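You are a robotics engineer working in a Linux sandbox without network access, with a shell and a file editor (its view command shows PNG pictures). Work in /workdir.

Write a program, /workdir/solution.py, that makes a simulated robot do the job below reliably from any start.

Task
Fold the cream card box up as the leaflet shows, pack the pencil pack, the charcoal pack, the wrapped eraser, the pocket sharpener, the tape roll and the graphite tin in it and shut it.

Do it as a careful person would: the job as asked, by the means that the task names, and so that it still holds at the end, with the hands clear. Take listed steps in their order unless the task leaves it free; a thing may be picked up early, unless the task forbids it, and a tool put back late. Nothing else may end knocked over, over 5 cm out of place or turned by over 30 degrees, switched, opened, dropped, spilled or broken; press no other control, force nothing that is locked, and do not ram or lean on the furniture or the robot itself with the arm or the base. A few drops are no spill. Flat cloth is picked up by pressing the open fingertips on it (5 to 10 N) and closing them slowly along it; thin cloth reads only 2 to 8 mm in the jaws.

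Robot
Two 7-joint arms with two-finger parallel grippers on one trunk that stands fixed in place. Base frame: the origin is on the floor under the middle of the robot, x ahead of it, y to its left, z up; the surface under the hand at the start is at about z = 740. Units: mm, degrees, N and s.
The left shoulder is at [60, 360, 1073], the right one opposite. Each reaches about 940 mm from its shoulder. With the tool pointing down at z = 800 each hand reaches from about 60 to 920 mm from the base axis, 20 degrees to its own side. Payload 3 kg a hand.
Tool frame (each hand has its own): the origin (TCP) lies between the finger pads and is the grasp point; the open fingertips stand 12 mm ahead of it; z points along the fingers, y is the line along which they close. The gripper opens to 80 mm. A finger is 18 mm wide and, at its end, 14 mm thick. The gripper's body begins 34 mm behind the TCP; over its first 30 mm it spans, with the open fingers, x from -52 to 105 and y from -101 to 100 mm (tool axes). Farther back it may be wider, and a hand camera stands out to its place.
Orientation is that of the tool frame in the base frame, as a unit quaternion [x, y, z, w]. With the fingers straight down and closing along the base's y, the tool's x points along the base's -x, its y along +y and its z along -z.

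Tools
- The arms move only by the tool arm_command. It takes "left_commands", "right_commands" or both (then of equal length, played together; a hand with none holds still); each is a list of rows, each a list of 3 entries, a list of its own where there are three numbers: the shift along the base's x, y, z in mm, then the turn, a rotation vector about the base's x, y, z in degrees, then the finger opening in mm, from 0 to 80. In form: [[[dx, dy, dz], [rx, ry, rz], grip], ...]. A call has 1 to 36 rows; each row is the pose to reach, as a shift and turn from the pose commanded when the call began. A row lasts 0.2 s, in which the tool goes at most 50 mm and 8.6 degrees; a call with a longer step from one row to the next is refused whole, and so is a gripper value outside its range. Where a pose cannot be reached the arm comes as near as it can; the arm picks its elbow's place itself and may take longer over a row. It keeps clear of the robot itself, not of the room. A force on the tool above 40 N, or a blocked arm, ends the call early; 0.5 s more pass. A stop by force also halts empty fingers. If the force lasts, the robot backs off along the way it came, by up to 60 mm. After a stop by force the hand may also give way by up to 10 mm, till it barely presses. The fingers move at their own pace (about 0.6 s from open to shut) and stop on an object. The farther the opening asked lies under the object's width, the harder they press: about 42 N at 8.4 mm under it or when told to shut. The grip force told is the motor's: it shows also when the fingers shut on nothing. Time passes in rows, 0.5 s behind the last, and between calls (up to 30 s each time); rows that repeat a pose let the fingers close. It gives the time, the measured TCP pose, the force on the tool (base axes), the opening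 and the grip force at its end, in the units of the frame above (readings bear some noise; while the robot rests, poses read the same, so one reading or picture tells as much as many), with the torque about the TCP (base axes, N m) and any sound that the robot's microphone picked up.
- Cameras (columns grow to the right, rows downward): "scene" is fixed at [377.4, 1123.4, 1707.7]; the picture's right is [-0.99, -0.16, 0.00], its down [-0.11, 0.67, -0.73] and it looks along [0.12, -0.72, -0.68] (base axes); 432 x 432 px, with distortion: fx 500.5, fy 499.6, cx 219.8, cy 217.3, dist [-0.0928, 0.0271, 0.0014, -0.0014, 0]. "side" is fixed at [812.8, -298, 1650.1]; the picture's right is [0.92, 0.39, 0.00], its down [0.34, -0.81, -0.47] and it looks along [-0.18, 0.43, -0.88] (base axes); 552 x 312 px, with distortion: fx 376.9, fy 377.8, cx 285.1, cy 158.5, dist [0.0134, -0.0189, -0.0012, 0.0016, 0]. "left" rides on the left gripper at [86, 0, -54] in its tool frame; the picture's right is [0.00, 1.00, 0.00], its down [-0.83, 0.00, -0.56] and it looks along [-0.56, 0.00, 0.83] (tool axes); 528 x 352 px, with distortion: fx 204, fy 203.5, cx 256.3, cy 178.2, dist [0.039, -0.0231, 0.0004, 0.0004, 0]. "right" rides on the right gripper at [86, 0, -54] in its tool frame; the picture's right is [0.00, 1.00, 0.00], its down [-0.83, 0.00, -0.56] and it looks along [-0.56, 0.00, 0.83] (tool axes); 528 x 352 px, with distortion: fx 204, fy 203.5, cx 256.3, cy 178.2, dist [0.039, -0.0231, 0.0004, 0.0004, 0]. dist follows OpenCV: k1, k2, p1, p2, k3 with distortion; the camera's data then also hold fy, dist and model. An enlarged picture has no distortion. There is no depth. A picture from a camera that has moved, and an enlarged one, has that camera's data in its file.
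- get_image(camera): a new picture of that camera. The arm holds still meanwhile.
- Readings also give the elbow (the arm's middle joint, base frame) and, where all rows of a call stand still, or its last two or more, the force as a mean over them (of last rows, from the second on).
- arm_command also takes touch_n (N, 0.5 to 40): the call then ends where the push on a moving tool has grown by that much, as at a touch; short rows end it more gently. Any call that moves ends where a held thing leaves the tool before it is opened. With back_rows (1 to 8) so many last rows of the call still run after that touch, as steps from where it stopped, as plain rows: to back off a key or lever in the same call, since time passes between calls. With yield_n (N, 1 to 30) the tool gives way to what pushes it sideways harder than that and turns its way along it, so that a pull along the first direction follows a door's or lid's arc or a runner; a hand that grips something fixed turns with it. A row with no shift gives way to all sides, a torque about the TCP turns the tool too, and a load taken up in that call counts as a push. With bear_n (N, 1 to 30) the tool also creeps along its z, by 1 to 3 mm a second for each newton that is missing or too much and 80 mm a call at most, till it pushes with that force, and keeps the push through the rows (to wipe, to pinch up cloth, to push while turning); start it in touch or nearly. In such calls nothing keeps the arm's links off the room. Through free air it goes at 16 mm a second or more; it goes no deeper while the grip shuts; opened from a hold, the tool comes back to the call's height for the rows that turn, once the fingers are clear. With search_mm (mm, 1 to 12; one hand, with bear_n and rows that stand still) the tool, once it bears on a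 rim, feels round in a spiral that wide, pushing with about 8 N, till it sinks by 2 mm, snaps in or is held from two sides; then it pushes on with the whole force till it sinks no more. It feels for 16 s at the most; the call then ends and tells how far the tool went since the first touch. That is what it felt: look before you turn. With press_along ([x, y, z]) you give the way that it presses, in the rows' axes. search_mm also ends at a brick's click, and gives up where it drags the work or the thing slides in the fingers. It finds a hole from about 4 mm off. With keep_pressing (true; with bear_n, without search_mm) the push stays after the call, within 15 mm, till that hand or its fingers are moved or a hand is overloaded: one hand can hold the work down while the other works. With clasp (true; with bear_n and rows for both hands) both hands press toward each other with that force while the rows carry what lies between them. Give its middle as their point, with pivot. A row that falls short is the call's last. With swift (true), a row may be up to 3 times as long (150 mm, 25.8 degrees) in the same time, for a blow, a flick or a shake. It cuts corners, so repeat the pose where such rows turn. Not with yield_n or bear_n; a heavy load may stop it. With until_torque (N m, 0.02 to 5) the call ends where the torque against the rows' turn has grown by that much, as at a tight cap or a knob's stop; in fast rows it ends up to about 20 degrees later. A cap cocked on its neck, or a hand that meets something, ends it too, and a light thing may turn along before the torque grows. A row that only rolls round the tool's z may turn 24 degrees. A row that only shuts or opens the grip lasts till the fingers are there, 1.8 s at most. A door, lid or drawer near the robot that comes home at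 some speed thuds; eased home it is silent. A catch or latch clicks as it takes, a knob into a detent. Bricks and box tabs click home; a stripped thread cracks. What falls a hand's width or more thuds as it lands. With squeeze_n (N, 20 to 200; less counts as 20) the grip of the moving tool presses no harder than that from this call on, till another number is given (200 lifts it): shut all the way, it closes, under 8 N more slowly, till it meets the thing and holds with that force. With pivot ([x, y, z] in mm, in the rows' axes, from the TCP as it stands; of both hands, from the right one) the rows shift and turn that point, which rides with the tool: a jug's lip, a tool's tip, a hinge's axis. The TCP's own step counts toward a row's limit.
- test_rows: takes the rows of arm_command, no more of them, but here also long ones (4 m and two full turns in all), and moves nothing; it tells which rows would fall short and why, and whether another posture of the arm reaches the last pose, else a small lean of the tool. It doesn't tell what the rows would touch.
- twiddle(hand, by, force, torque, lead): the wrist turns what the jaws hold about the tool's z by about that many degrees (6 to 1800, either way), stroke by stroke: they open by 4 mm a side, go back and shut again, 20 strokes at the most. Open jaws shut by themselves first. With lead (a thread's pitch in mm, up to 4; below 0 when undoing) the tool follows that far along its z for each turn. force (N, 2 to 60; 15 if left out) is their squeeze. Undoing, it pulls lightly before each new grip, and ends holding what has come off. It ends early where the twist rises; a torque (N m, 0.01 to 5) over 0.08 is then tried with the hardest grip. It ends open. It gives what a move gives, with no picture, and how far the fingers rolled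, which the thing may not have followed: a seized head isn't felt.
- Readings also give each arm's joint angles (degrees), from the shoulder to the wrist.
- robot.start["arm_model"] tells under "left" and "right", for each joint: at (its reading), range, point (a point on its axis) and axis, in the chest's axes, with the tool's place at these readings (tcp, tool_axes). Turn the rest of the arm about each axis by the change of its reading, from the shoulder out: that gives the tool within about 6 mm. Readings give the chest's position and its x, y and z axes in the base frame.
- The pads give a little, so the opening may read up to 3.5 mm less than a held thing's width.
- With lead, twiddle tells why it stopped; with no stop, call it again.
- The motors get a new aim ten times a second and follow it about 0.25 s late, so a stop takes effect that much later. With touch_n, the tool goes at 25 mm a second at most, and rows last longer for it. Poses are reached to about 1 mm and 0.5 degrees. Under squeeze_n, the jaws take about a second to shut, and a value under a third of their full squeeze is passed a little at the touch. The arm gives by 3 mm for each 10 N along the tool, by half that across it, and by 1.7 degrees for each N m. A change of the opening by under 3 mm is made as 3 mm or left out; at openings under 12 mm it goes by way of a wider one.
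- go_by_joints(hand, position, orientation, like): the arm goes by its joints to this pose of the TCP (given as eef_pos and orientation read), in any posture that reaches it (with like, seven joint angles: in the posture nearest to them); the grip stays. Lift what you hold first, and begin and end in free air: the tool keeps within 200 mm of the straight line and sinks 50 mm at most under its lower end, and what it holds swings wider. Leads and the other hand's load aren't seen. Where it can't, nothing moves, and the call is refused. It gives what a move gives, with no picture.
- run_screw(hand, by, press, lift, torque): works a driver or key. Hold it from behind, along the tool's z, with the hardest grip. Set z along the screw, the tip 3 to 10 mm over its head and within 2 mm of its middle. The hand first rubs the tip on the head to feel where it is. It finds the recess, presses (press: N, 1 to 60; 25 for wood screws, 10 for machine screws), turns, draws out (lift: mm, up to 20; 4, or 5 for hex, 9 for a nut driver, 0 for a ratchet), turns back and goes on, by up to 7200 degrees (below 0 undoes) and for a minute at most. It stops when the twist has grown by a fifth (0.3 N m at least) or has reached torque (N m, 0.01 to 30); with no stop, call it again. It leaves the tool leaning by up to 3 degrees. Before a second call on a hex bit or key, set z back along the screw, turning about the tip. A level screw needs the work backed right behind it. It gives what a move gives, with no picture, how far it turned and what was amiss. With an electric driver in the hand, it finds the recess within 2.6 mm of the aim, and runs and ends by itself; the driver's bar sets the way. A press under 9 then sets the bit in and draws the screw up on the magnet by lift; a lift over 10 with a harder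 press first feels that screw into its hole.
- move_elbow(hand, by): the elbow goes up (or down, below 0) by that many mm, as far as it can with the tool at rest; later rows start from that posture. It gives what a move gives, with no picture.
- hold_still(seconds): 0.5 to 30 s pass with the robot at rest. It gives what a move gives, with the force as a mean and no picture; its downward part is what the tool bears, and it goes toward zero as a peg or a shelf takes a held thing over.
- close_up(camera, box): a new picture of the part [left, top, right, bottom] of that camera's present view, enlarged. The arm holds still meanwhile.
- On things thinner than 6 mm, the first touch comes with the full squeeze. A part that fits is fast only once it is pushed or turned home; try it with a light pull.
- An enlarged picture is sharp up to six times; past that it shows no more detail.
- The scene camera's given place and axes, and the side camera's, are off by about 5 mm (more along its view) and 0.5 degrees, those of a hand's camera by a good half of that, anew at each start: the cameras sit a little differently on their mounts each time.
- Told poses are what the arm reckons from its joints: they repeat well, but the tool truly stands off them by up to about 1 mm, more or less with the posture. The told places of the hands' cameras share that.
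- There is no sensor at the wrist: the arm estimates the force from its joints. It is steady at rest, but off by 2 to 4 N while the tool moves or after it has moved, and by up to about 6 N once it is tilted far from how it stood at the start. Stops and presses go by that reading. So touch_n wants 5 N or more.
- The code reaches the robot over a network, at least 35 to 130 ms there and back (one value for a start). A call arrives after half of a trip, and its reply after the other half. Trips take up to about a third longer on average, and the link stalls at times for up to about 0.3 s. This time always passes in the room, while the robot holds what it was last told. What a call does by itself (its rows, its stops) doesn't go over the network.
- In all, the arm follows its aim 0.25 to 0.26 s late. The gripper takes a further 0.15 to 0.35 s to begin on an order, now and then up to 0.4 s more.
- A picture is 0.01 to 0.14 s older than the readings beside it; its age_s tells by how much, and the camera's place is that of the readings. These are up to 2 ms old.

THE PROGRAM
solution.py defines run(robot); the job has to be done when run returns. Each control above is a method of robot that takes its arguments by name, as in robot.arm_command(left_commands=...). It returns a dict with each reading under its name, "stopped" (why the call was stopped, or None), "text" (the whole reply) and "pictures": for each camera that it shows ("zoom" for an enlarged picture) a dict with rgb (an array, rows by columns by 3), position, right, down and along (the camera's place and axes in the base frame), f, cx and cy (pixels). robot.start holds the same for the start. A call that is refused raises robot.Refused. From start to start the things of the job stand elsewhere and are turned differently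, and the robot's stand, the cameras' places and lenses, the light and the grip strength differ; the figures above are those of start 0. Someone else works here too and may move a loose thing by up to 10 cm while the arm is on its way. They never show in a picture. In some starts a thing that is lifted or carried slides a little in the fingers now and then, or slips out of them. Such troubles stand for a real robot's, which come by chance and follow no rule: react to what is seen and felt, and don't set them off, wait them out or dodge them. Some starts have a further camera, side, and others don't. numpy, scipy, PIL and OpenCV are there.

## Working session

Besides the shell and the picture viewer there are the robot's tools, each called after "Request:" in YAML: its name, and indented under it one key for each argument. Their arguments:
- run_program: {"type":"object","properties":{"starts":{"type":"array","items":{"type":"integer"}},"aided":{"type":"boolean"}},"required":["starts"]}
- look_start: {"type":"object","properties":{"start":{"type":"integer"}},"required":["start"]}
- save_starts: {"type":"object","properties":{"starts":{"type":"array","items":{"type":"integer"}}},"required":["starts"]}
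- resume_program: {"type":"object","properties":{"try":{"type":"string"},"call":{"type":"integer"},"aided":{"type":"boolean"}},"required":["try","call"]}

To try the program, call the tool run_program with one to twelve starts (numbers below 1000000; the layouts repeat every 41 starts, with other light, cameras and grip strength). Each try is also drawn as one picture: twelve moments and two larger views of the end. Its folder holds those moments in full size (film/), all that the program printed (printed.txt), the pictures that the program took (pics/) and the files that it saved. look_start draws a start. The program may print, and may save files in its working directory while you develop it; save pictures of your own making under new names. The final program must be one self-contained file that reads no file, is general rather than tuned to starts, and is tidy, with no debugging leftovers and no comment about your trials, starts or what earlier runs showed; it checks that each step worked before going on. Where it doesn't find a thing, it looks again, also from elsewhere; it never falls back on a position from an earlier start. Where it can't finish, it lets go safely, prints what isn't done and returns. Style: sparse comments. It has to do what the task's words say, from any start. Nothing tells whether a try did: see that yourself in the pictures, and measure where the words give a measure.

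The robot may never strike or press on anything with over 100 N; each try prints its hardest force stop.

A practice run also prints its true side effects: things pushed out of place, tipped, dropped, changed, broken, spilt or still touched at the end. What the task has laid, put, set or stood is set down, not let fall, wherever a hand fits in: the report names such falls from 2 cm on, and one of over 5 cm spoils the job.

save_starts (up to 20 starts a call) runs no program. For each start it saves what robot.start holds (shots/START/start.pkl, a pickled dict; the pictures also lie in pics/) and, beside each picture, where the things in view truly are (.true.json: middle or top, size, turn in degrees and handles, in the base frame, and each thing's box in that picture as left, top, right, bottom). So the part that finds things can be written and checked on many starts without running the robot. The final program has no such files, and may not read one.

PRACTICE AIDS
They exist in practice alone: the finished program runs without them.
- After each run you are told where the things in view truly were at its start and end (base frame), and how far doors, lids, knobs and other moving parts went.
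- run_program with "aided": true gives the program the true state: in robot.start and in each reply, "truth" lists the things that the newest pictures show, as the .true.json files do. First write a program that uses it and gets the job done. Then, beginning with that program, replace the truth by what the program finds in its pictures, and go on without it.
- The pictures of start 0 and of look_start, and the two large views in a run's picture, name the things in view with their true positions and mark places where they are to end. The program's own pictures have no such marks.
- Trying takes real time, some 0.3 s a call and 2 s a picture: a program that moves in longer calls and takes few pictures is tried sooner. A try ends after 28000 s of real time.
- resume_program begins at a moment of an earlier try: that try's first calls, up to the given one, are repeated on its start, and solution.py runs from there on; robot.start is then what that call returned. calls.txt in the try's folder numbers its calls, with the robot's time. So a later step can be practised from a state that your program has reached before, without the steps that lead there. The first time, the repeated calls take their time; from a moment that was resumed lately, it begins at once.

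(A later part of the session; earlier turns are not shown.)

```bash
cd /workdir && cat exp/lib.py
```

```text
import numpy as np, cv2, pickle, base64, json
from scipy.spatial.transform import Rotation as Rot, Slerp
np.set_printoptions(precision=1,suppress=True,linewidth=200)
DOWN=Rot.from_quat([0,1,0,0])
def Rz(a): return Rot.from_euler('z',a,degrees=True)
def Ry(a): return Rot.from_euler('y',a,degrees=True)
def Rx(a): return Rot.from_euler('x',a,degrees=True)
def V(*a): return np.array(a,float)
sin=lambda a: np.sin(np.radians(a)); cos=lambda a: np.cos(np.radians(a))
TIP=V(0,0,12)
LOG=open('log.txt','w')
REP=open('replies.txt','w')
def log(*a): print(*a,file=LOG,flush=True)
SHORT={'right side':'Rs','left side':'Ls','right front ear':'RF','left front ear':'LF','right back ear':'RB','left back ear':'LB','front wall':'fw','wall top':'wt','inner wall':'iw','back wall':'bw','lid':'lid','left lid wing':'Lw','right lid wing':'Rw','lid flap':'flap'}
class Bot:
    def __init__(s,robot):
        s.r=robot; s.last=robot.start; s.cmd={}; s.grip={}; s.T={}; s.strict=True; s.n=0; s.now={}
        s.o=V(0,0,740); s.R=Rz(0)
        s.note(s.last)
        for h in ('left','right'):
            s.sync(h); s.grip[h]=float(np.clip(round(s.last[h+'_grip_width']),0,80))
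            if s.grip[h]<4: s.grip[h]=0.0
        s.mem={}; s.states={}
        if STATE: s.__dict__.update(pickle.loads(base64.b64decode(STATE)))
    def save(s):
        s.states[s.n]=pickle.dumps({k:getattr(s,k) for k in ('cmd','grip','n','o','R','mem','T')})
        pickle.dump(s.states,open('states.pkl','wb'))
    def pose(s,h): return np.array(s.last[h+'_eef_pos']),Rot.from_quat(s.last[h+'_orientation'])
    def sync(s,h): s.cmd[h]=s.pose(h)
    def note(s,r):
        if 'left_eef_pos' in r: s.last=r
        print(json.dumps({'n':getattr(s,'n',0),**{k:v for k,v in r.items() if k not in('pictures','arm_model')}},default=str),file=REP,flush=True)
        s.now={}
        for t in (r.get('truth') or []):
            s.T[t['name']]=t
            if 'now' in t: s.now[SHORT[t['name'][15:]]]=t['now']
        return r
    def frame(s):
        t=s.T['cream card box']; s.o=V(t['centre'][0],t['centre'][1],740); s.R=Rz(t['yaw'])
    def W(s,p,R): return s.o+s.R.apply(p)-(s.R*R).apply(TIP), s.R*R
    def local(s,h,cmd=False):
        p,R=s.cmd[h] if cmd else s.pose(h)
        return s.R.inv().apply(p+R.apply(TIP)-s.o), s.R.inv()*R
    def F(s,h): return s.R.inv().apply(s.last.get(h+'_mean force') or s.last[h+'_wrist_force'])
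    def st(s,tag=''):
        t=s.T['cream card box']; c=s.R.inv().apply(V(*t['centre'])-s.o)
        log(f"{s.n:3d} {tag:10s} L{s.local('left')[0]}{s.F('left')} R{s.local('right')[0]}{s.F('right')} box{c}{t['yaw']-s.R.as_euler('zyx',degrees=True)[0]:.0f}/{t['tilt']}",' '.join(f'{k}={v:.1f}' for k,v in s.now.items() if abs(v)>0.15))
    def err(s,h): return np.round((s.local(h)[1]*s.local(h,True)[1].inv()).as_rotvec(degrees=True),1)
    def q(s): log('     q',*[str(np.round(s.last[h+k]).astype(int).tolist()) for h in ('left','right') for k in ('_joint angles','_elbow')])
    def pic(s,c,box=None):
        s.n+=1
        r=s.note(s.r.get_image(camera=c) if box is None else s.r.close_up(camera=c,box=box)); s.save(); return r
    def joints(s,h,p,R,like=None):
        kw={} if like is None else {'like':list(like)}; s.n+=1
        r=s.note(s.r.go_by_joints(hand=h,position=[float(x) for x in p],orientation=R.as_quat().tolist(),**kw)); s.sync(h)
        if r['stopped']: log('STOP',r['stopped'])
        s.save()
        return r
    def move(s,left=None,right=None,v=40,w=8,hold=0,**kw):
        """waypoints (tip position, rotation, grip) in the box frame"""
        paths={h:(p if isinstance(p,list) else [p]) for h,p in (('left',left),('right',right)) if p is not None}
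        N=max(len(p) for p in paths.values()); rows={h:[] for h in paths}
        cur={h:(*s.local(h,True),s.grip[h]) for h in paths}
        for i in range(N):
            nxt={}
            for h,p in paths.items():
                q=p[min(i,len(p)-1)]; nxt[h]=(V(*q[0]) if q[0] is not None else cur[h][0],q[1] if len(q)>1 and q[1] is not None else cur[h][1],q[2] if len(q)>2 else cur[h][2])
            n=int(max(1,*[np.ceil(max(np.linalg.norm(nxt[h][0]-cur[h][0])/v,np.degrees((nxt[h][1]*cur[h][1].inv()).magnitude())/w)-1e-6) for h in paths]))
            for h in paths:
                rv=(nxt[h][1]*cur[h][1].inv()).as_rotvec()
                for k in range(1,n+1):
                    rows[h].append((*s.W(cur[h][0]+(nxt[h][0]-cur[h][0])*k/n,Rot.from_rotvec(rv*k/n)*cur[h][1]),nxt[h][2]))
            cur=nxt
        for h in rows: rows[h]+= [rows[h][-1]]*hold
        M=len(next(iter(rows.values())))
        for i in range(0,M,36):
            a={}
            for h in rows:
                p0,R0=s.cmd[h]
                a[h+'_commands']=[[(p-p0).tolist(),(R*R0.inv()).as_rotvec(degrees=True).tolist(),float(g)] for p,R,g in rows[h][i:i+36]]
            s.n+=1; r=s.note(s.r.arm_command(**a,**kw))
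            for h in rows:
                e=rows[h][i:i+36][-1]; s.cmd[h]=e[:2]; s.grip[h]=e[2]
            extra=[l for l in r['text'].split('\n') if not l.startswith(('time_s','left_','right_','chest','left joints','right joints','stops so far'))]
            if extra: log('   >>',' | '.join(extra)[:400])
            if r['stopped'] or 'out of reach' in r['text']:
                for h in (('left','right') if r['stopped'] else rows): s.sync(h)
                s.save()
                if s.strict and not kw.get('touch_n'): s.st('halt'); s.q(); s.pic('scene'); raise SystemError('halt')
                break
            s.save()
        return r
def tool(yaw,lean=0,roll=0):
    """tool pointing down, camera toward yaw; lean>0 moves the wrist to the camera side; roll about the camera direction"""
    return Rz(yaw)*Ry(lean)*Rx(roll)*Rz(180)*DOWN
def test(b,**poses):
    a={}
    for h,ps in poses.items():
        p0,R0=b.cmd[h]; a[h+'_commands']=[]
        for q in ps:
            p,R=b.W(V(*q[0]),q[1]); a[h+'_commands'].append([(p-p0).tolist(),(R*R0.inv()).as_rotvec(degrees=True).tolist(),q[2]])
    return b.r.test_rows(**a)
def zoom(b,c,P,half,show=False):
    """close-up round a point of the box frame"""
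    if c in ('left','right'):
        p,R=b.pose(c); q=R.inv().apply(b.o+b.R.apply(P)-p)-V(86,0,-54)
        d=q@V(-.56,0,.83); u=256.3+204*q[1]/d; v=178.2+204*(q@V(-.83,0,-.56))/d; k=204*half/d
    return b.pic(c,[int(max(0,u-k)),int(max(0,v-k*2/3)),int(min(528,u+k)),int(min(352,v+k*2/3))])
```

```bash
cd /workdir && cat exp/model.py exp/kin.py && cat mk.py
```

```text
from scipy.spatial import ConvexHull
TH=2.6; HZ=1.3
def _mir(p): return [(-x,y) for x,y in p]
def _sym(p): return p+_mir(p)[::-1]
# name: parent, pivot(x,y), axis(x,y), outline
PAN={'base':(None,(0,0),(1,0),_sym([(101.5,-76.5),(101.5,76.5)])),
 'fw':('base',(0,-76.5),(-1,0),_sym([(102.5,-76.5),(102.5,-123.6)])),
 'wt':('fw',(0,-123.6),(-1,0),_sym([(98.5,-123.6),(98.5,-130.3)])),
 'iw':('wt',(0,-130.3),(-1,0),_sym([(98.5,-130.3),(96,-174.5),(73,-177.3)])),
 'bw':('base',(0,76.5),(1,0),_sym([(102,76.5),(102,123.6)])),
 'lid':('bw',(0,123.6),(1,0),_sym([(97.5,123.6),(97.5,266.8)])),
 'flap':('lid',(0,266.8),(1,0),_sym([(92,266.8),(81,305.5)]))}
for S,m in (('R',1),('L',-1)):
    f=(lambda p:p) if m>0 else _mir
    PAN[S+'s']=('base',(101.5*m,0),(0,-m),f([(101.5,-73.2),(148.5,-73.2),(148.5,73.2),(101.5,73.2)]))
    PAN[S+'F']=(S+'s',(125*m,-73.2),(-1,0),f([(104.5,-73.2),(147,-73.2),(147,-112),(138,-132),(104.5,-132)]))
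    PAN[S+'B']=(S+'s',(125*m,73.2),(1,0),f([(104.5,73.2),(147,73.2),(147,108),(137,127),(104.5,127)]))
    PAN[S+'w']=('lid',(96.8*m,195),(0,-m),f([(96.8,130),(104,131.5),(113,136),(122,146),(136,172),(136,245),(98,260),(96.8,260)]))
def panel_T(ang):
    T={}
    for k,(par,pv,ax,_) in PAN.items():
        if par is None: T[k]=(np.eye(3),np.zeros(3)); continue
        R=Rot.from_rotvec(V(*ax,0)*ang.get(k,0),degrees=True).as_matrix(); c=V(*pv,HZ)
        Rp,tp=T[par]; T[k]=(Rp@R,Rp@(c-R@c)+tp)
    return T
class Hull:
    def __init__(s,pts,step=2.5):
        pts=np.array(pts,float); h=ConvexHull(pts); s.eq=np.unique(np.round(h.equations,5),axis=0); s.v=pts[h.vertices]
        on=np.abs(s.v@s.eq[:,:3].T+s.eq[:,3])<1e-2; s.e=[(i,j) for i in range(len(s.v)) for j in range(i) if (on[i]&on[j]).sum()>=2]
        s.s=np.vstack([np.linspace(s.v[i],s.v[j],int(np.linalg.norm(s.v[i]-s.v[j])/step)+2) for i,j in s.e])
        s.c=s.v.mean(0); s.r=np.linalg.norm(s.v-s.c,axis=1).max()
    def sd(s,P): return (P@s.eq[:,:3].T+s.eq[:,3]).max(1)
def _box(x,y,z): return [(a,b,c) for a in x for b in y for c in z]
PH={k:Hull([(x,y,z) for x,y in v[3] for z in (0,TH)]) for k,v in PAN.items()}
# hand parts, origin at the finger tips (tool z=12)
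FING=[Hull(_box((-9,9),(0,m*14.3),(0,-19))+_box((-10.5,10.5),(m*1,m*25.5),(-35,-46))) for m in (1,-1)]
HP={'body':Hull(_box((-14,14),(-92,92),(-46,))+_box((-21,21),(-102,102),(-56,-122))+_box((-31,31),(-31,31),(-115,))),
    'cam':Hull([(x,y,z-12) for y in (-17,17) for x,z in ((87,-46),(107,-69),(88,-83),(69,-59))]),
    'strut':Hull([(x,y,z-12) for y in (-8,8) for x,z in ((78,-66),(82,-75),(25,-88),(28,-98))]),
    'dummy':Hull(_box((-52,-27),(-17,17),(-57,-97))),
    'wrist':Hull([(45*cos(a),45*sin(a),z) for a in range(0,360,30) for z in (-127,-290)],6),
    'pilot':Hull(_box((-25,25),(0,-97),(-130,-170)),5),'cable':Hull(_box((-7,7),(40,108),(-100,-142)),5)}
def hand_parts(p,R,g):
    M=R.as_matrix(); p=V(*p)
    out={k:(h,M,p) for k,h in HP.items()}
    out['f+']=(FING[0],M,p+M[:,1]*g/2); out['f-']=(FING[1],M,p-M[:,1]*g/2)
    return out
def box_parts(ang): return {k:(PH[k],*t) for k,t in panel_T(ang).items()}
def dist(A,B,far=30):
    (a,Ra,ta),(b,Rb,tb)=A,B
    d=np.linalg.norm(Ra@a.c+ta-Rb@b.c-tb)-a.r-b.r
    if d>far: return d
    return min(b.sd((a.s@Ra.T+ta-tb)@Rb).min(),a.sd((b.s@Rb.T+tb-ta)@Ra).min())
def near(A,B,lim=6):
    return {(i,j):round(float(d),1) for i,x in A.items() for j,y in B.items() if (d:=dist(x,y,lim))<lim}
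def low(A,lim=6): return {(i,'table'):round(float(z),1) for i,(h,R,t) in A.items() if (z:=(h.v@R.T+t)[:,2].min())<lim}
def report(ang,L=None,R=None,lim=5):
    B=box_parts(ang); o={}; H={n:hand_parts(*q) for n,q in (('L',L),('R',R)) if q}
    for n,h in H.items(): o.update({n+':'+i+'/'+j:d for (i,j),d in {**near(h,B,lim),**low(h,lim)}.items()})
    if len(H)==2: o.update({'LR:'+i+'/'+j:d for (i,j),d in near(H['L'],H['R'],lim+5).items()})
    return ' '.join(f'{k}={v}' for k,v in o.items())
def draw(ang,L=None,R=None,view=(-60,25),sc=1.2,size=480,centre=(0,0,60)):
    az,el=view; f=-V(cos(el)*cos(az),cos(el)*sin(az),sin(el)); rt=V(-sin(az),cos(az),0); up=np.cross(rt,f)
    im=np.full((size,size,3),255,np.uint8); items=[(v,(0,90,170)) for v in box_parts(ang).values()]
    for q,c in ((L,(200,60,0)),(R,(0,140,0))):
        if q: items+=[(v,c) for v in hand_parts(*q).values()]
    for (h,M,t),c in items:
        P=h.v@M.T+t-centre; uv=np.stack([P@rt,-P@up],1)*sc+size/2
        for i,j in h.e: cv2.line(im,tuple((uv[i]*8).astype(int)),tuple((uv[j]*8).astype(int)),c,1,cv2.LINE_AA,3)
    return im
AM={"left": {"at": [16.12, 11.33, 3.41, 112.77, -0.84, 55.89, 19.96], "range": [[-164.0, 164.0], [-99.0, 99.0], [-164.0, 164.0], [6.0, 174.0], [-164.0, 164.0], [-33.0, 179.0], [-209.0, 119.0]], "point": [[60.0, 360.0, 0.0], [60.0, 360.0, 0.0], [119.7, 342.8, 309.8], [195.9, 315.6, 293.7], [538.7, 192.6, 146.8], [538.7, 192.6, 146.8], [621.5, 162.6, 39.9]], "axis": [[0.0, 0.0, -1.0], [0.2777, 0.9607, 0.0], [-0.1888, 0.0546, -0.9805], [0.3332, 0.9428, -0.0117], [-0.7787, 0.2822, 0.5603], [0.341, 0.9401, 0.0004], [-0.0006, -0.0002, 1.0]], "slides": [False, False, False, False, False, False, False], "tcp": [621.6, 162.6, -60.1], "tool_axes": [[-1.0, -0.0004, -0.0006], [-0.0004, 1.0, 0.0002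], [0.0006, 0.0002, -1.0]]}, "right": {"at": [7.65, -17.67, 6.57, 151.02, 2.72, 46.66, 12.0], "range": [[-164.0, 164.0], [-99.0, 99.0], [-164.0, 164.0], [6.0, 174.0], [-164.0, 164.0], [-33.0, 179.0], [-209.0, 119.0]], "point": [[60.0, -360.0, 0.0], [60.0, -360.0, 0.0], [-35.0, -372.8, 301.1], [41.1, -353.0, 326.0], [368.4, -279.3, 121.8], [368.4, -279.3, 121.8], [454.3, -261.0, 14.7]], "axis": [[0.0, 0.0, 1.0], [-0.1331, 0.9911, 0.0], [-0.3008, -0.0404, 0.9528], [-0.2402, 0.9701, -0.0347], [0.7102, 0.1513, -0.6875], [-0.2086, 0.978, -0.0003], [-0.0015, -0.0006, -1.0]], "slides": [False, False, False, False, False, False, False], "tcp": [454.2, -261.0, -85.3], "tool_axes": [[-1.0, -0.0007, 0.0015], [-0.0007, 1.0, -0.0006], [-0.0015, -0.0006, -1.0]]}}
class Arm:
    def __init__(s,h):
        m=AM[h]; s.sign=1 if h=='left' else -1
        s.pt=np.array(m['point']+[m['tcp']])+[0,0,1073]; s.ax=np.array(m['axis']); s.at=np.array(m['at'])
        s.ax/=np.linalg.norm(s.ax,axis=1)[:,None]
        s.K=np.array([np.cross(np.eye(3),a) for a in s.ax]); s.K2=s.K@s.K; s.tool=np.array(m['tool_axes']).T
        s.lo,s.hi=np.array(m['range']).T; s.lo[3]=30; s.lo[5]=0
    def fk(s,q):
        t=np.radians(q-s.at)[:,None,None]; r=np.eye(3)+np.sin(t)*s.K+(1-np.cos(t))*s.K2
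        R=np.eye(3); P=[s.pt[0]]; A=[]
        for i in range(7):
            A.append(R@s.ax[i]); R=R@r[i]; P.append(P[-1]+R@(s.pt[i+1]-s.pt[i]))
        return np.array(P),np.array(A),R@s.tool
    def follow(s,q,p,R,free=np.ones(7),n=60):
        q=np.array(q,float); R=R.as_matrix()
        for i in range(n):
            P,A,M=s.fk(q); e=np.r_[p-P[7],300*Rot.from_matrix(R@M.T).as_rotvec()]; d=np.linalg.norm(e)
            if d<2: return q
            J=np.c_[np.cross(A,P[7]-P[:7]),300*A].T*free
            q+=np.degrees(J.T@np.linalg.solve(J@J.T+100*np.eye(6),e*min(1,70/d)))
    def seed(s,p,R,q3):
        q=V(np.degrees(np.arctan2(s.sign*p[1]-360,p[0]-60))-q3*.6,35,q3,110,0,40,0)
        q[6]=-s.sign*0; M=s.fk(q)[2]; z=Rot.from_matrix(M.T@R.as_matrix()).as_rotvec(degrees=True)[2]
        q[6]=z*np.sign(s.fk(q)[1][6]@M[:,2])
        q=s.follow(q,p,R,V(1,1,0,1,1,1,1))
        if q is not None: q[6]=(q[6]+225)%360-225
        return q
    def room(s,q): return np.minimum(q-s.lo,s.hi-q).min()
    def links(s,q):
        P,A,M=s.fk(q); n=-s.sign*A[5]; f=A[4]*np.sign(A[4]@(P[4]-P[3])); z=M[:,2]; w=P[5]; u=np.linspace(0,1,6)[:,None]
        C=[(w-n*10,w+n*80,50),(w+n*85,w+n*60-f*190,38),(w-f*200,w-f*390,62),(P[6]-z*150,P[6]-z*20,72),(w,P[6]-z*107,48)]
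        return np.vstack([np.c_[a+(b-a)*u,np.full(6,r)] for a,b,r in C])
ARM={h:Arm(h) for h in AM}
def gap(a,b): return (np.linalg.norm(a[:,None,:3]-b[None,:,:3],axis=2)-a[:,None,3]-b[None,:,3]).min()
def postures(b,h,paths,q3s=(0,15,30,45)):
    """for each path and elbow: (room, path index, first joints, link spheres on the way)"""
    out=[]; A=ARM[h]
    for k,path in enumerate(paths):
        W=[b.W(V(*p[0]),p[1]) for p in path]
        for q3 in q3s:
            Q=[A.seed(*W[0],q3)]
            for w in W[1:]:
                if Q[-1] is not None: Q.append(A.follow(Q[-1],*w))
            if Q[-1] is None: continue
            out.append((min(A.room(q) for q in Q),k,Q[0],np.vstack([A.links(q) for q in Q])))
    return out
def stage(b,**paths):
    """choose the best of the paths for each hand and go to its first pose"""
    C={h:postures(b,h,p) for h,p in paths.items()}
    for h in ARM:
        if h not in C: q=np.array(b.last[h+'_joint angles']); C[h]=[(99,None,q,ARM[h].links(q))]
    sc=lambda l,r: min(l[0],15)+min(r[0],15)+.5*min(gap(l[3],r[3]),60)-.03*(abs(l[2][2]-15)+abs(r[2][2]-15))+3*min(0,l[0]-4,r[0]-4)
    l,r=max(((l,r) for l in C['left'] for r in C['right']),key=lambda x:sc(*x))
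    log('     stage room',round(l[0]),round(r[0]),'gap',round(gap(l[3],r[3])),l[1],r[1],l[2].round(),r[2].round())
    pick={'left':l,'right':r}
    now={h:ARM[h].links(np.array(b.last[h+'_joint angles'])) for h in ARM}
    order=sorted(paths,key=lambda h:-gap(ARM[h].links(pick[h][2]),now['left' if h=='right' else 'right']))
    for h in order:
        q=paths[h][pick[h][1]][0]; b.joints(h,*b.W(V(*q[0]),q[1]),pick[h][2])
    b.move(**{h:paths[h][pick[h][1]][0] for h in paths})
    return {h:pick[h][1] for h in paths}
def flip(path): return [(p[0],p[1]*Rz(180),*p[2:]) for p in path]
def both(path): return [path,flip(path)]
def up(q,z=110): return (V(*q[0])+V(0,0,z),*q[1:])
"""mk.py exp [try call]: build solution.py from exp/lib.py, exp/model.py and exp/<exp>.py"""
import sys,pickle,base64,glob
st=''
if len(sys.argv)>2:
    d=glob.glob(f'runs/{sys.argv[2]}*')[0]
    st=base64.b64encode(pickle.load(open(d+'/states.pkl','rb'))[int(sys.argv[3])]).decode()
open('solution.py','w').write(f'STATE={st!r}\n'+''.join(open(f'exp/{n}.py').read() for n in ['lib','model','kin']+sys.argv[1].split(',')))
```

```bash
cd /workdir && cat exp/steps.py exp/e7.py; ls; ls runs | tail -5
```

```text
HAND={-1:'left',1:'right'}; SN={-1:'L',1:'R'}
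FPTS={1:Hull(FING[0].v,0.7).s,-1:Hull(FING[1].v,0.7).s}
def meet(ang,panel,p,d,R,g,f,push=0):
    """slide the hand from p along d till finger f touches the panel"""
    M,t=panel_T(ang)[panel]; d=V(*d)/np.linalg.norm(d)
    q=(R.apply(FPTS[f]+V(0,f*g/2,0))+p-t)@M; e=d@M
    s=((0 if e[2]>0 else TH)-q[:,2])/e[2]; hit=q[:,:2]+s[:,None]*e[:2]
    eq=ConvexHull(np.array(PAN[panel][3])).equations
    ok=(hit@eq[:,:2].T+eq[:,2]).max(1)<0
    return V(*p)+d*(s[ok].min()+push)
def spot(ang,panel,x,y,z=0):
    M,t=panel_T(ang)[panel]; return M@V(x,y,z)+t
def mv(b,m,work=None,hold_=None,**kw):
    return b.move(**{HAND[m]:work,HAND[-m]:hold_},**kw)

def press(b,h,p,R,g,force,push=(0,0)):
    """set the fingertips on the card at p and press"""
    b.move(**{h:(V(*p)+V(0,0,14),R,g)},hold=2); f0=b.F(h)
    q=V(*p)+V(0,0,2.6-force/3.5)
    for i in range(3):
        b.move(**{h:(q,)},v=4,hold=2); f=b.F(h)-f0+V(*push,0)
        if abs(f[2]-force)<3 and np.hypot(*f[:2])<3: break
        q=q+V(f[0]/4,f[1]/4,(f[2]-force)/2.5)
    b.st('press')
def lift(b,h,hinge,u,L,Rg,pre,top,t=2.5,need=5):
    """hinge: point on the hinge, u: outward unit vector"""
    tilt=Rot.from_rotvec(np.cross(V(0,0,1),u)*t,degrees=True); R=tilt*Rg
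    P=lambda r,z:(V(*hinge)+u*r+V(0,0,z)-tilt.apply(u*40),R,80)
    b.move(**{h:P(L+8,12)},hold=2); f0=b.F(h)
    b.move(**{h:[P(L+6,2),P(L+3,-1)]},v=4,hold=2); b.st('table')
    r=L-pre/3.2
    for i in range(3):
        b.move(**{h:P(r,-1)},v=2,hold=2); f=(b.F(h)-f0)@u; b.st('pre')
        if f>pre-1.5: break
        r-=(pre-f)/2.5
    b.move(**{h:[P((r-k/7)*cos(top*k/10),-1+(r+1)*sin(top*k/10)) for k in range(1,11)]},v=4,hold=8); b.st('lifted')
    ok=(b.F(h)-f0)@u>need
    b.move(**{h:[P(L*cos(top/2)+2,L*sin(top)*.75),P(L+8,L*sin(top)*.7),P(L+10,L*sin(top)+30)]},v=10); b.st('rel')
    return ok
def side(b,m):
    out=90-90*m; S=SN[m]+'s'; w,h=HAND[m],HAND[-m]
    mv(b,m,((m*120,0,150),tool(270),80),((-55*m,0,150),tool(180-out,10),60)); b.pic(w)
    press(b,h,(-55*m,0,1.5),tool(180-out,10),60,30,(7*m,0))
    for i in range(3):
        if lift(b,w,(m*101.5,0,0),V(m,0,0),47,tool(270),15+2*i,46): break
    mv(b,m,[((m*175,0,70),tool(out),0),((m*170,0,30),tool(out,20))])
    R=tool(out,20); Z=lambda a: max(4,min(47*sin(a)-np.interp(a,(45,70),(10,14)),29))
    Q=lambda a,push:(meet({S:a},S,V(m*200,0,Z(a)),(-m,0,0),R,0,1,push),R,0)
    mv(b,m,((m*166,0,4),R,0),v=8,hold=1)
    def O(a,push):
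        ang={S:a}; n=panel_T(ang)[S][0][:,2]
        return (meet(ang,S,spot(ang,S,m*138,0)+R.apply(V(-9,0,0))*-1-25*n,n,R,0,1,push),R,0)
    mv(b,m,[Q(a,np.interp(a,(17,40),(0,1.5))) for a in range(17,105,6)]+[O(a,1.5) for a in (110,118,126,132)],v=5,hold=1); b.st('over')
    f0=b.F(w)
    for a in (138,144,149,153,TOP,TOP):
        lag=b.local(w,True)[0]-b.local(w)[0]
        mv(b,m,(O(a,0)[0]+lag,),v=3,hold=1); b.st(f'o{a}')
        if np.linalg.norm(b.F(w))>30: break
    mv(b,m,(None,),hold=20); b.st('held')
    mv(b,m,[O(a,-1) for a in (145,130,115,105)]+[Q(a,-1) for a in (95,85,72)]+[((m*140,0,70),)],v=8); b.st('rel')
    mv(b,m,((m*140,0,150),tool(270),80),((-55*m,0,150),))
TOP=155
def ear(b,m,e,top=152,hold=15,r=46,sa=90,a0=-30):
    """e=-1 front, +1 back"""
    S=SN[m]+'s'; E=SN[m]+('F' if e<0 else 'B'); h,o=HAND[-e],HAND[e]; fl=0
    def Q(a,g,up=0,sa=sa):
        M,t=panel_T({S:sa,E:a})[E]
        return (M@V(m*(128+up),e*(73.2+r),HZ)+t,Rot.from_matrix(M)*Ry(90*m)*tool(-90*e+180*fl),g)
    H=((35*m,200 if e<0 else -150,0.3),tool(180),80)
    k=stage(b,**{h:both([Q(a0,40,100)]+[Q(a,40) for a in (a0,30,90,top)]),o:both([up(H),H])}); fl=k[h]
    press(b,o,H[0],H[1]*Rz(180*k[o]),80,22)
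    b.move(**{h:Q(a0,40,0)},v=20)
    b.move(**{h:Q(a0,0,0)},hold=3); b.st('grip')
    b.move(**{h:[Q(a,0) for a in np.linspace(a0,top,24)[1:]]},w=8.5,hold=hold); b.st(f'{E}{top}')
    b.move(**{h:[Q(a,0) for a in (135,120,105,88)]},w=8.5,hold=1); b.st('back')
    b.move(**{h:Q(88,30)},hold=3); b.move(**{h:Q(88,30,100),o:(V(*H[0])+V(0,0,120),)},v=20); b.st('rel')

def wall_pose(m,g,up=0,sa=90,y=0,yaw=270):
    M,t=panel_T({SN[m]+'s':sa})[SN[m]+'s']
    return (M@V(m*(128+up),y,HZ)+t,Rot.from_matrix(M)*Ry(90*m)*tool(yaw),g)
def ears(b,m,**kw):
    out=90-90*m; h=HAND[-m]
    mv(b,m,((m*135,0,150),tool(270),80),wall_pose(-m,50,100)); b.pic(HAND[m]); b.q()
    b.move(**{h:wall_pose(-m,50)},v=20); b.move(**{h:wall_pose(-m,0)},hold=3); b.st('held')
    for e in (1,-1):
        if e<0: mv(b,m,((m*135,0,130),tool(out),40)); b.q()
        ear(b,m,e,**kw)
    mv(b,m,((m*135,0,150),tool(out)),wall_pose(-m,50),hold=2); b.move(**{h:wall_pose(-m,50,100)},v=25); b.st('ears'); b.q()

def front_path(x=28,g=42):
    R=tool(0); out=[]
    for a in range(12,91,6):
        ang={'fw':a,'wt':7,'iw':7}; z=max(4,spot(ang,'iw',0,-174.5)[2]-13)
        out.append((ang,(meet(ang,'iw',V(x,-260,z),(0,1,0),R,g,-1,1),R,g)))
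    for th in range(20,161,10):
        wt=min(th-min(11,th/3),97); ang={'fw':90,'wt':wt,'iw':th-wt}; n=panel_T(ang)['iw'][0][:,2]
        corner=spot(ang,'iw',x,-130.3-np.interp(th,(60,120),(31,37)))
        if th>100: g=min(g,round(corner[1]+79+np.interp(th,(110,150),(4,0))))
        k=np.interp(th,(60,90),(14,0))
        p=meet(ang,'iw',corner-V(0,g/2+k,0)-25*n,n,R,g,-1,1)
        out.append((ang,(p,R,g)))
    return out
HOLDF=((-34,85,5),Rx(3)*tool(180),80)
def front(b,X=28):
    stage(b,left=[[up(HOLDF,140),HOLDF]],right=[[((0,-150,150),tool(0),80),((0,-135,0),tool(0),80)]+[q for a,q in front_path(X)[::6]]]); b.pic('right')
    press(b,'left',(-34,85,2.8),HOLDF[1],80,28,(0,-6))
    for i in range(4):
        if lift(b,'right',(0,-76.5,0),V(0,-1,0),98,tool(0),12,60,need=2.5): break
    P=front_path(X)[1:]
    b.move(right=[((X,-220,110),tool(0),42),((X,-220,15),)],v=25,hold=1); b.st('low'); b.q()
    b.move(right=[q for a,q in P[:10]],v=8,hold=1); b.st('72'); P=P[10:]
    for i in range(0,len(P),2):
        b.move(right=[q for a,q in P[i:i+2]],v=5,hold=1); a=P[i:i+2][-1][0]; b.st(f"{a['fw']}/{a['wt']*2:.0f}")
    b.move(right=((X,-73.2,21),None,14),v=3,hold=3); b.st('14')
    b.move(right=(None,None,0),hold=5); b.st('shut'); log(b.last['right_grip_width'])
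    b.move(right=(None,None,40),hold=3); b.st('open')
    b.move(right=((X,-73,150),),left=((-34,85,150),),v=25); b.st('up')

def slide(b,h,x,y,yaw,v=20,w=5):
    """carry the gripped box to a new pose in the base frame"""
    p,R=b.local(h,True); y0=b.R.as_euler('zyx',degrees=True)[0]; d=b.R.inv().apply(V(x,y,740)-b.o); n=int(abs(yaw-y0)/5)+1
    b.move(**{h:[(d*k/n+Rz((yaw-y0)*k/n).apply(p),Rz((yaw-y0)*k/n)*R) for k in range(1,n+1)]},v=v,w=w,hold=1)
    b.o=V(x,y,740); b.R=Rz(yaw); b.st('slid'); b.q()

GOODS=[('pencil pack',28,17,(0,45,0),0),('charcoal pack',26,17,(0,45,17),0),('wrapped eraser',46,16,(-38,-40,0),90),
       ('pocket sharpener',40,20,(38,-38,0),90),('tape roll',46,18,(-38,2,0),90),('graphite tin',40,19,(38,4,0),90)]
def pack(b):
    for name,w,hh,(x,y,z),ax in GOODS:
        t=b.T[name]; p=b.R.inv().apply(V(*t['centre'][:2],745+6)-b.o); yaw=t['yaw']-b.R.as_euler('zyx',degrees=True)[0]+ax
        opts=[]
        for f in (0,180):
            for e in (0,180):
                A=(p,tool(yaw+f),w+14); B=(V(x,y,z+2.6+6),tool(ax+e),0); d=(ax+e-yaw-f+180)%360-180
                opts.append([up(A,80),A,up(A,80),((p+B[0])/2+V(0,0,80),tool(yaw+f+d/2),0),up(B,75-z),B])
        P=opts[stage(b,right=opts)['right']]
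        b.move(right=P[1],v=20,hold=1); b.move(right=(None,None,0),hold=5,squeeze_n=20); b.st('grip'); log(name,b.last['right_grip_width'])
        b.move(right=[(q[0],q[1]) for q in P[2:5]],v=30,hold=1); b.st('over')
        b.move(right=[up(P[5],10)],v=20); b.move(right=[up(P[5],-.5)],v=4,hold=1); b.st('down')
        b.move(right=(None,None,w+6),hold=3); b.move(right=(P[4][0],),v=20); b.pic('right')
        log('   at',b.R.inv().apply(V(*b.T[name]['centre'])-b.o),b.T[name]['yaw'])

def front_hold(t=0,g=0,z=25,x=0,yaw=0):
    e=V(0,-77.8,0); return (e+Rx(t).apply(V(x,-73.3,z)-e),Rx(t)*tool(yaw),g)
def scoop(a,lean=45,r=229,k=15):
    R=tool(270,-lean); E=V(0,76.5+r*cos(a),r*sin(a))
    return (E+R.apply(V(-9,0,k)),R,0)
def flap_pose(bw,lid,f,g,d=8,yaw=0):
    M,t=panel_T({'bw':bw,'lid':lid,'flap':f})['flap']
    return (M@V(0,266.8+d,HZ)+t,Rot.from_matrix(M)*Rx(-90)*tool(yaw),g)
def raise_lid(b):
    S=[scoop(a) for a in range(9,106,8)]; s0=(scoop(7)[0]+V(0,25,0),S[0][1],0)
    k=stage(b,right=both([front_hold(0,30,130),front_hold(0,30)]),left=[[up(s0,100),s0]+S]); y=180*k['right']
    b.move(right=front_hold(0,30,yaw=y),left=s0,v=20); b.move(right=front_hold(0,0,yaw=y),hold=4,squeeze_n=200); b.st('pinch')
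    b.move(right=front_hold(9,yaw=y),w=2,hold=2); b.st('tilt'); b.pic('left')
    b.move(left=[scoop(7),scoop(12),scoop(20)],v=8,hold=1); b.st('under')
    b.move(right=front_hold(0,yaw=y),w=2,hold=1); b.st('level')
    for a in (41,65,89,97,105):
        b.move(left=[scoop(x) for x in (a-16,a-8,a)][-(1 if a>90 else 3):],v=15,hold=1); b.st(f'a{a}')
    b.move(left=(None,),hold=15); b.pic('scene')
    b.move(left=[scoop(a) for a in range(97,44,-8)],v=20,hold=2); b.st('rest'); b.q()
def crease_flap(b,top=100):
    bw,lid=b.now['bw'],b.now['lid']
    path=lambda y:[flap_pose(bw,lid,0,60,70,y),flap_pose(bw,lid,0,60,8,y),flap_pose(35,lid,50,0,8,y),flap_pose(35,lid,top,0,8,y)]
    p=b.local('left',True)[0]; b.move(left=(p+V(0,50,30),))
    y=180*stage(b,left=[path(0),path(180)])['left']
    b.move(left=flap_pose(bw,lid,0,60,8,y),v=15); b.move(left=(None,None,0),hold=4); b.st('pinch')
    for u in (.25,.5,.75,1):
        b.move(left=[flap_pose(bw+(35-bw)*min(1,2*w),lid,top*w,0,8,y) for w in np.linspace(u-.25,u,5)[1:]],v=15,w=7,hold=1); b.st(f'f{top*u}'); log(b.last['left_grip_width'],b.last['left_torque'])
    b.move(left=(None,),hold=15); b.q()
    b.move(left=[flap_pose(35+(bw-35)*w,lid,top*(1-.41*w),0,8,y) for w in np.linspace(0,1,8)[1:]],v=15,w=7,hold=1); b.st('back')
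    b.move(left=(None,None,50),hold=3); b.move(left=flap_pose(bw,lid,top*.59,50,80,y),v=20); b.st('rel'); b.pic('scene')
def run(robot):
    b=Bot(robot); b.frame(); b.sync('left'); b.sync('right')
    raise_lid(b); crease_flap(b)
arm.py
exp
geo.py
last.sh
lib0.py
mk.py
mont.py
off.py
packopt.py
pics
runs
shots
solution.py
start0
t_.py
tools_summ.py
topv.py
044_start2
045_start2
046_start2
047_start2
048_start2
```

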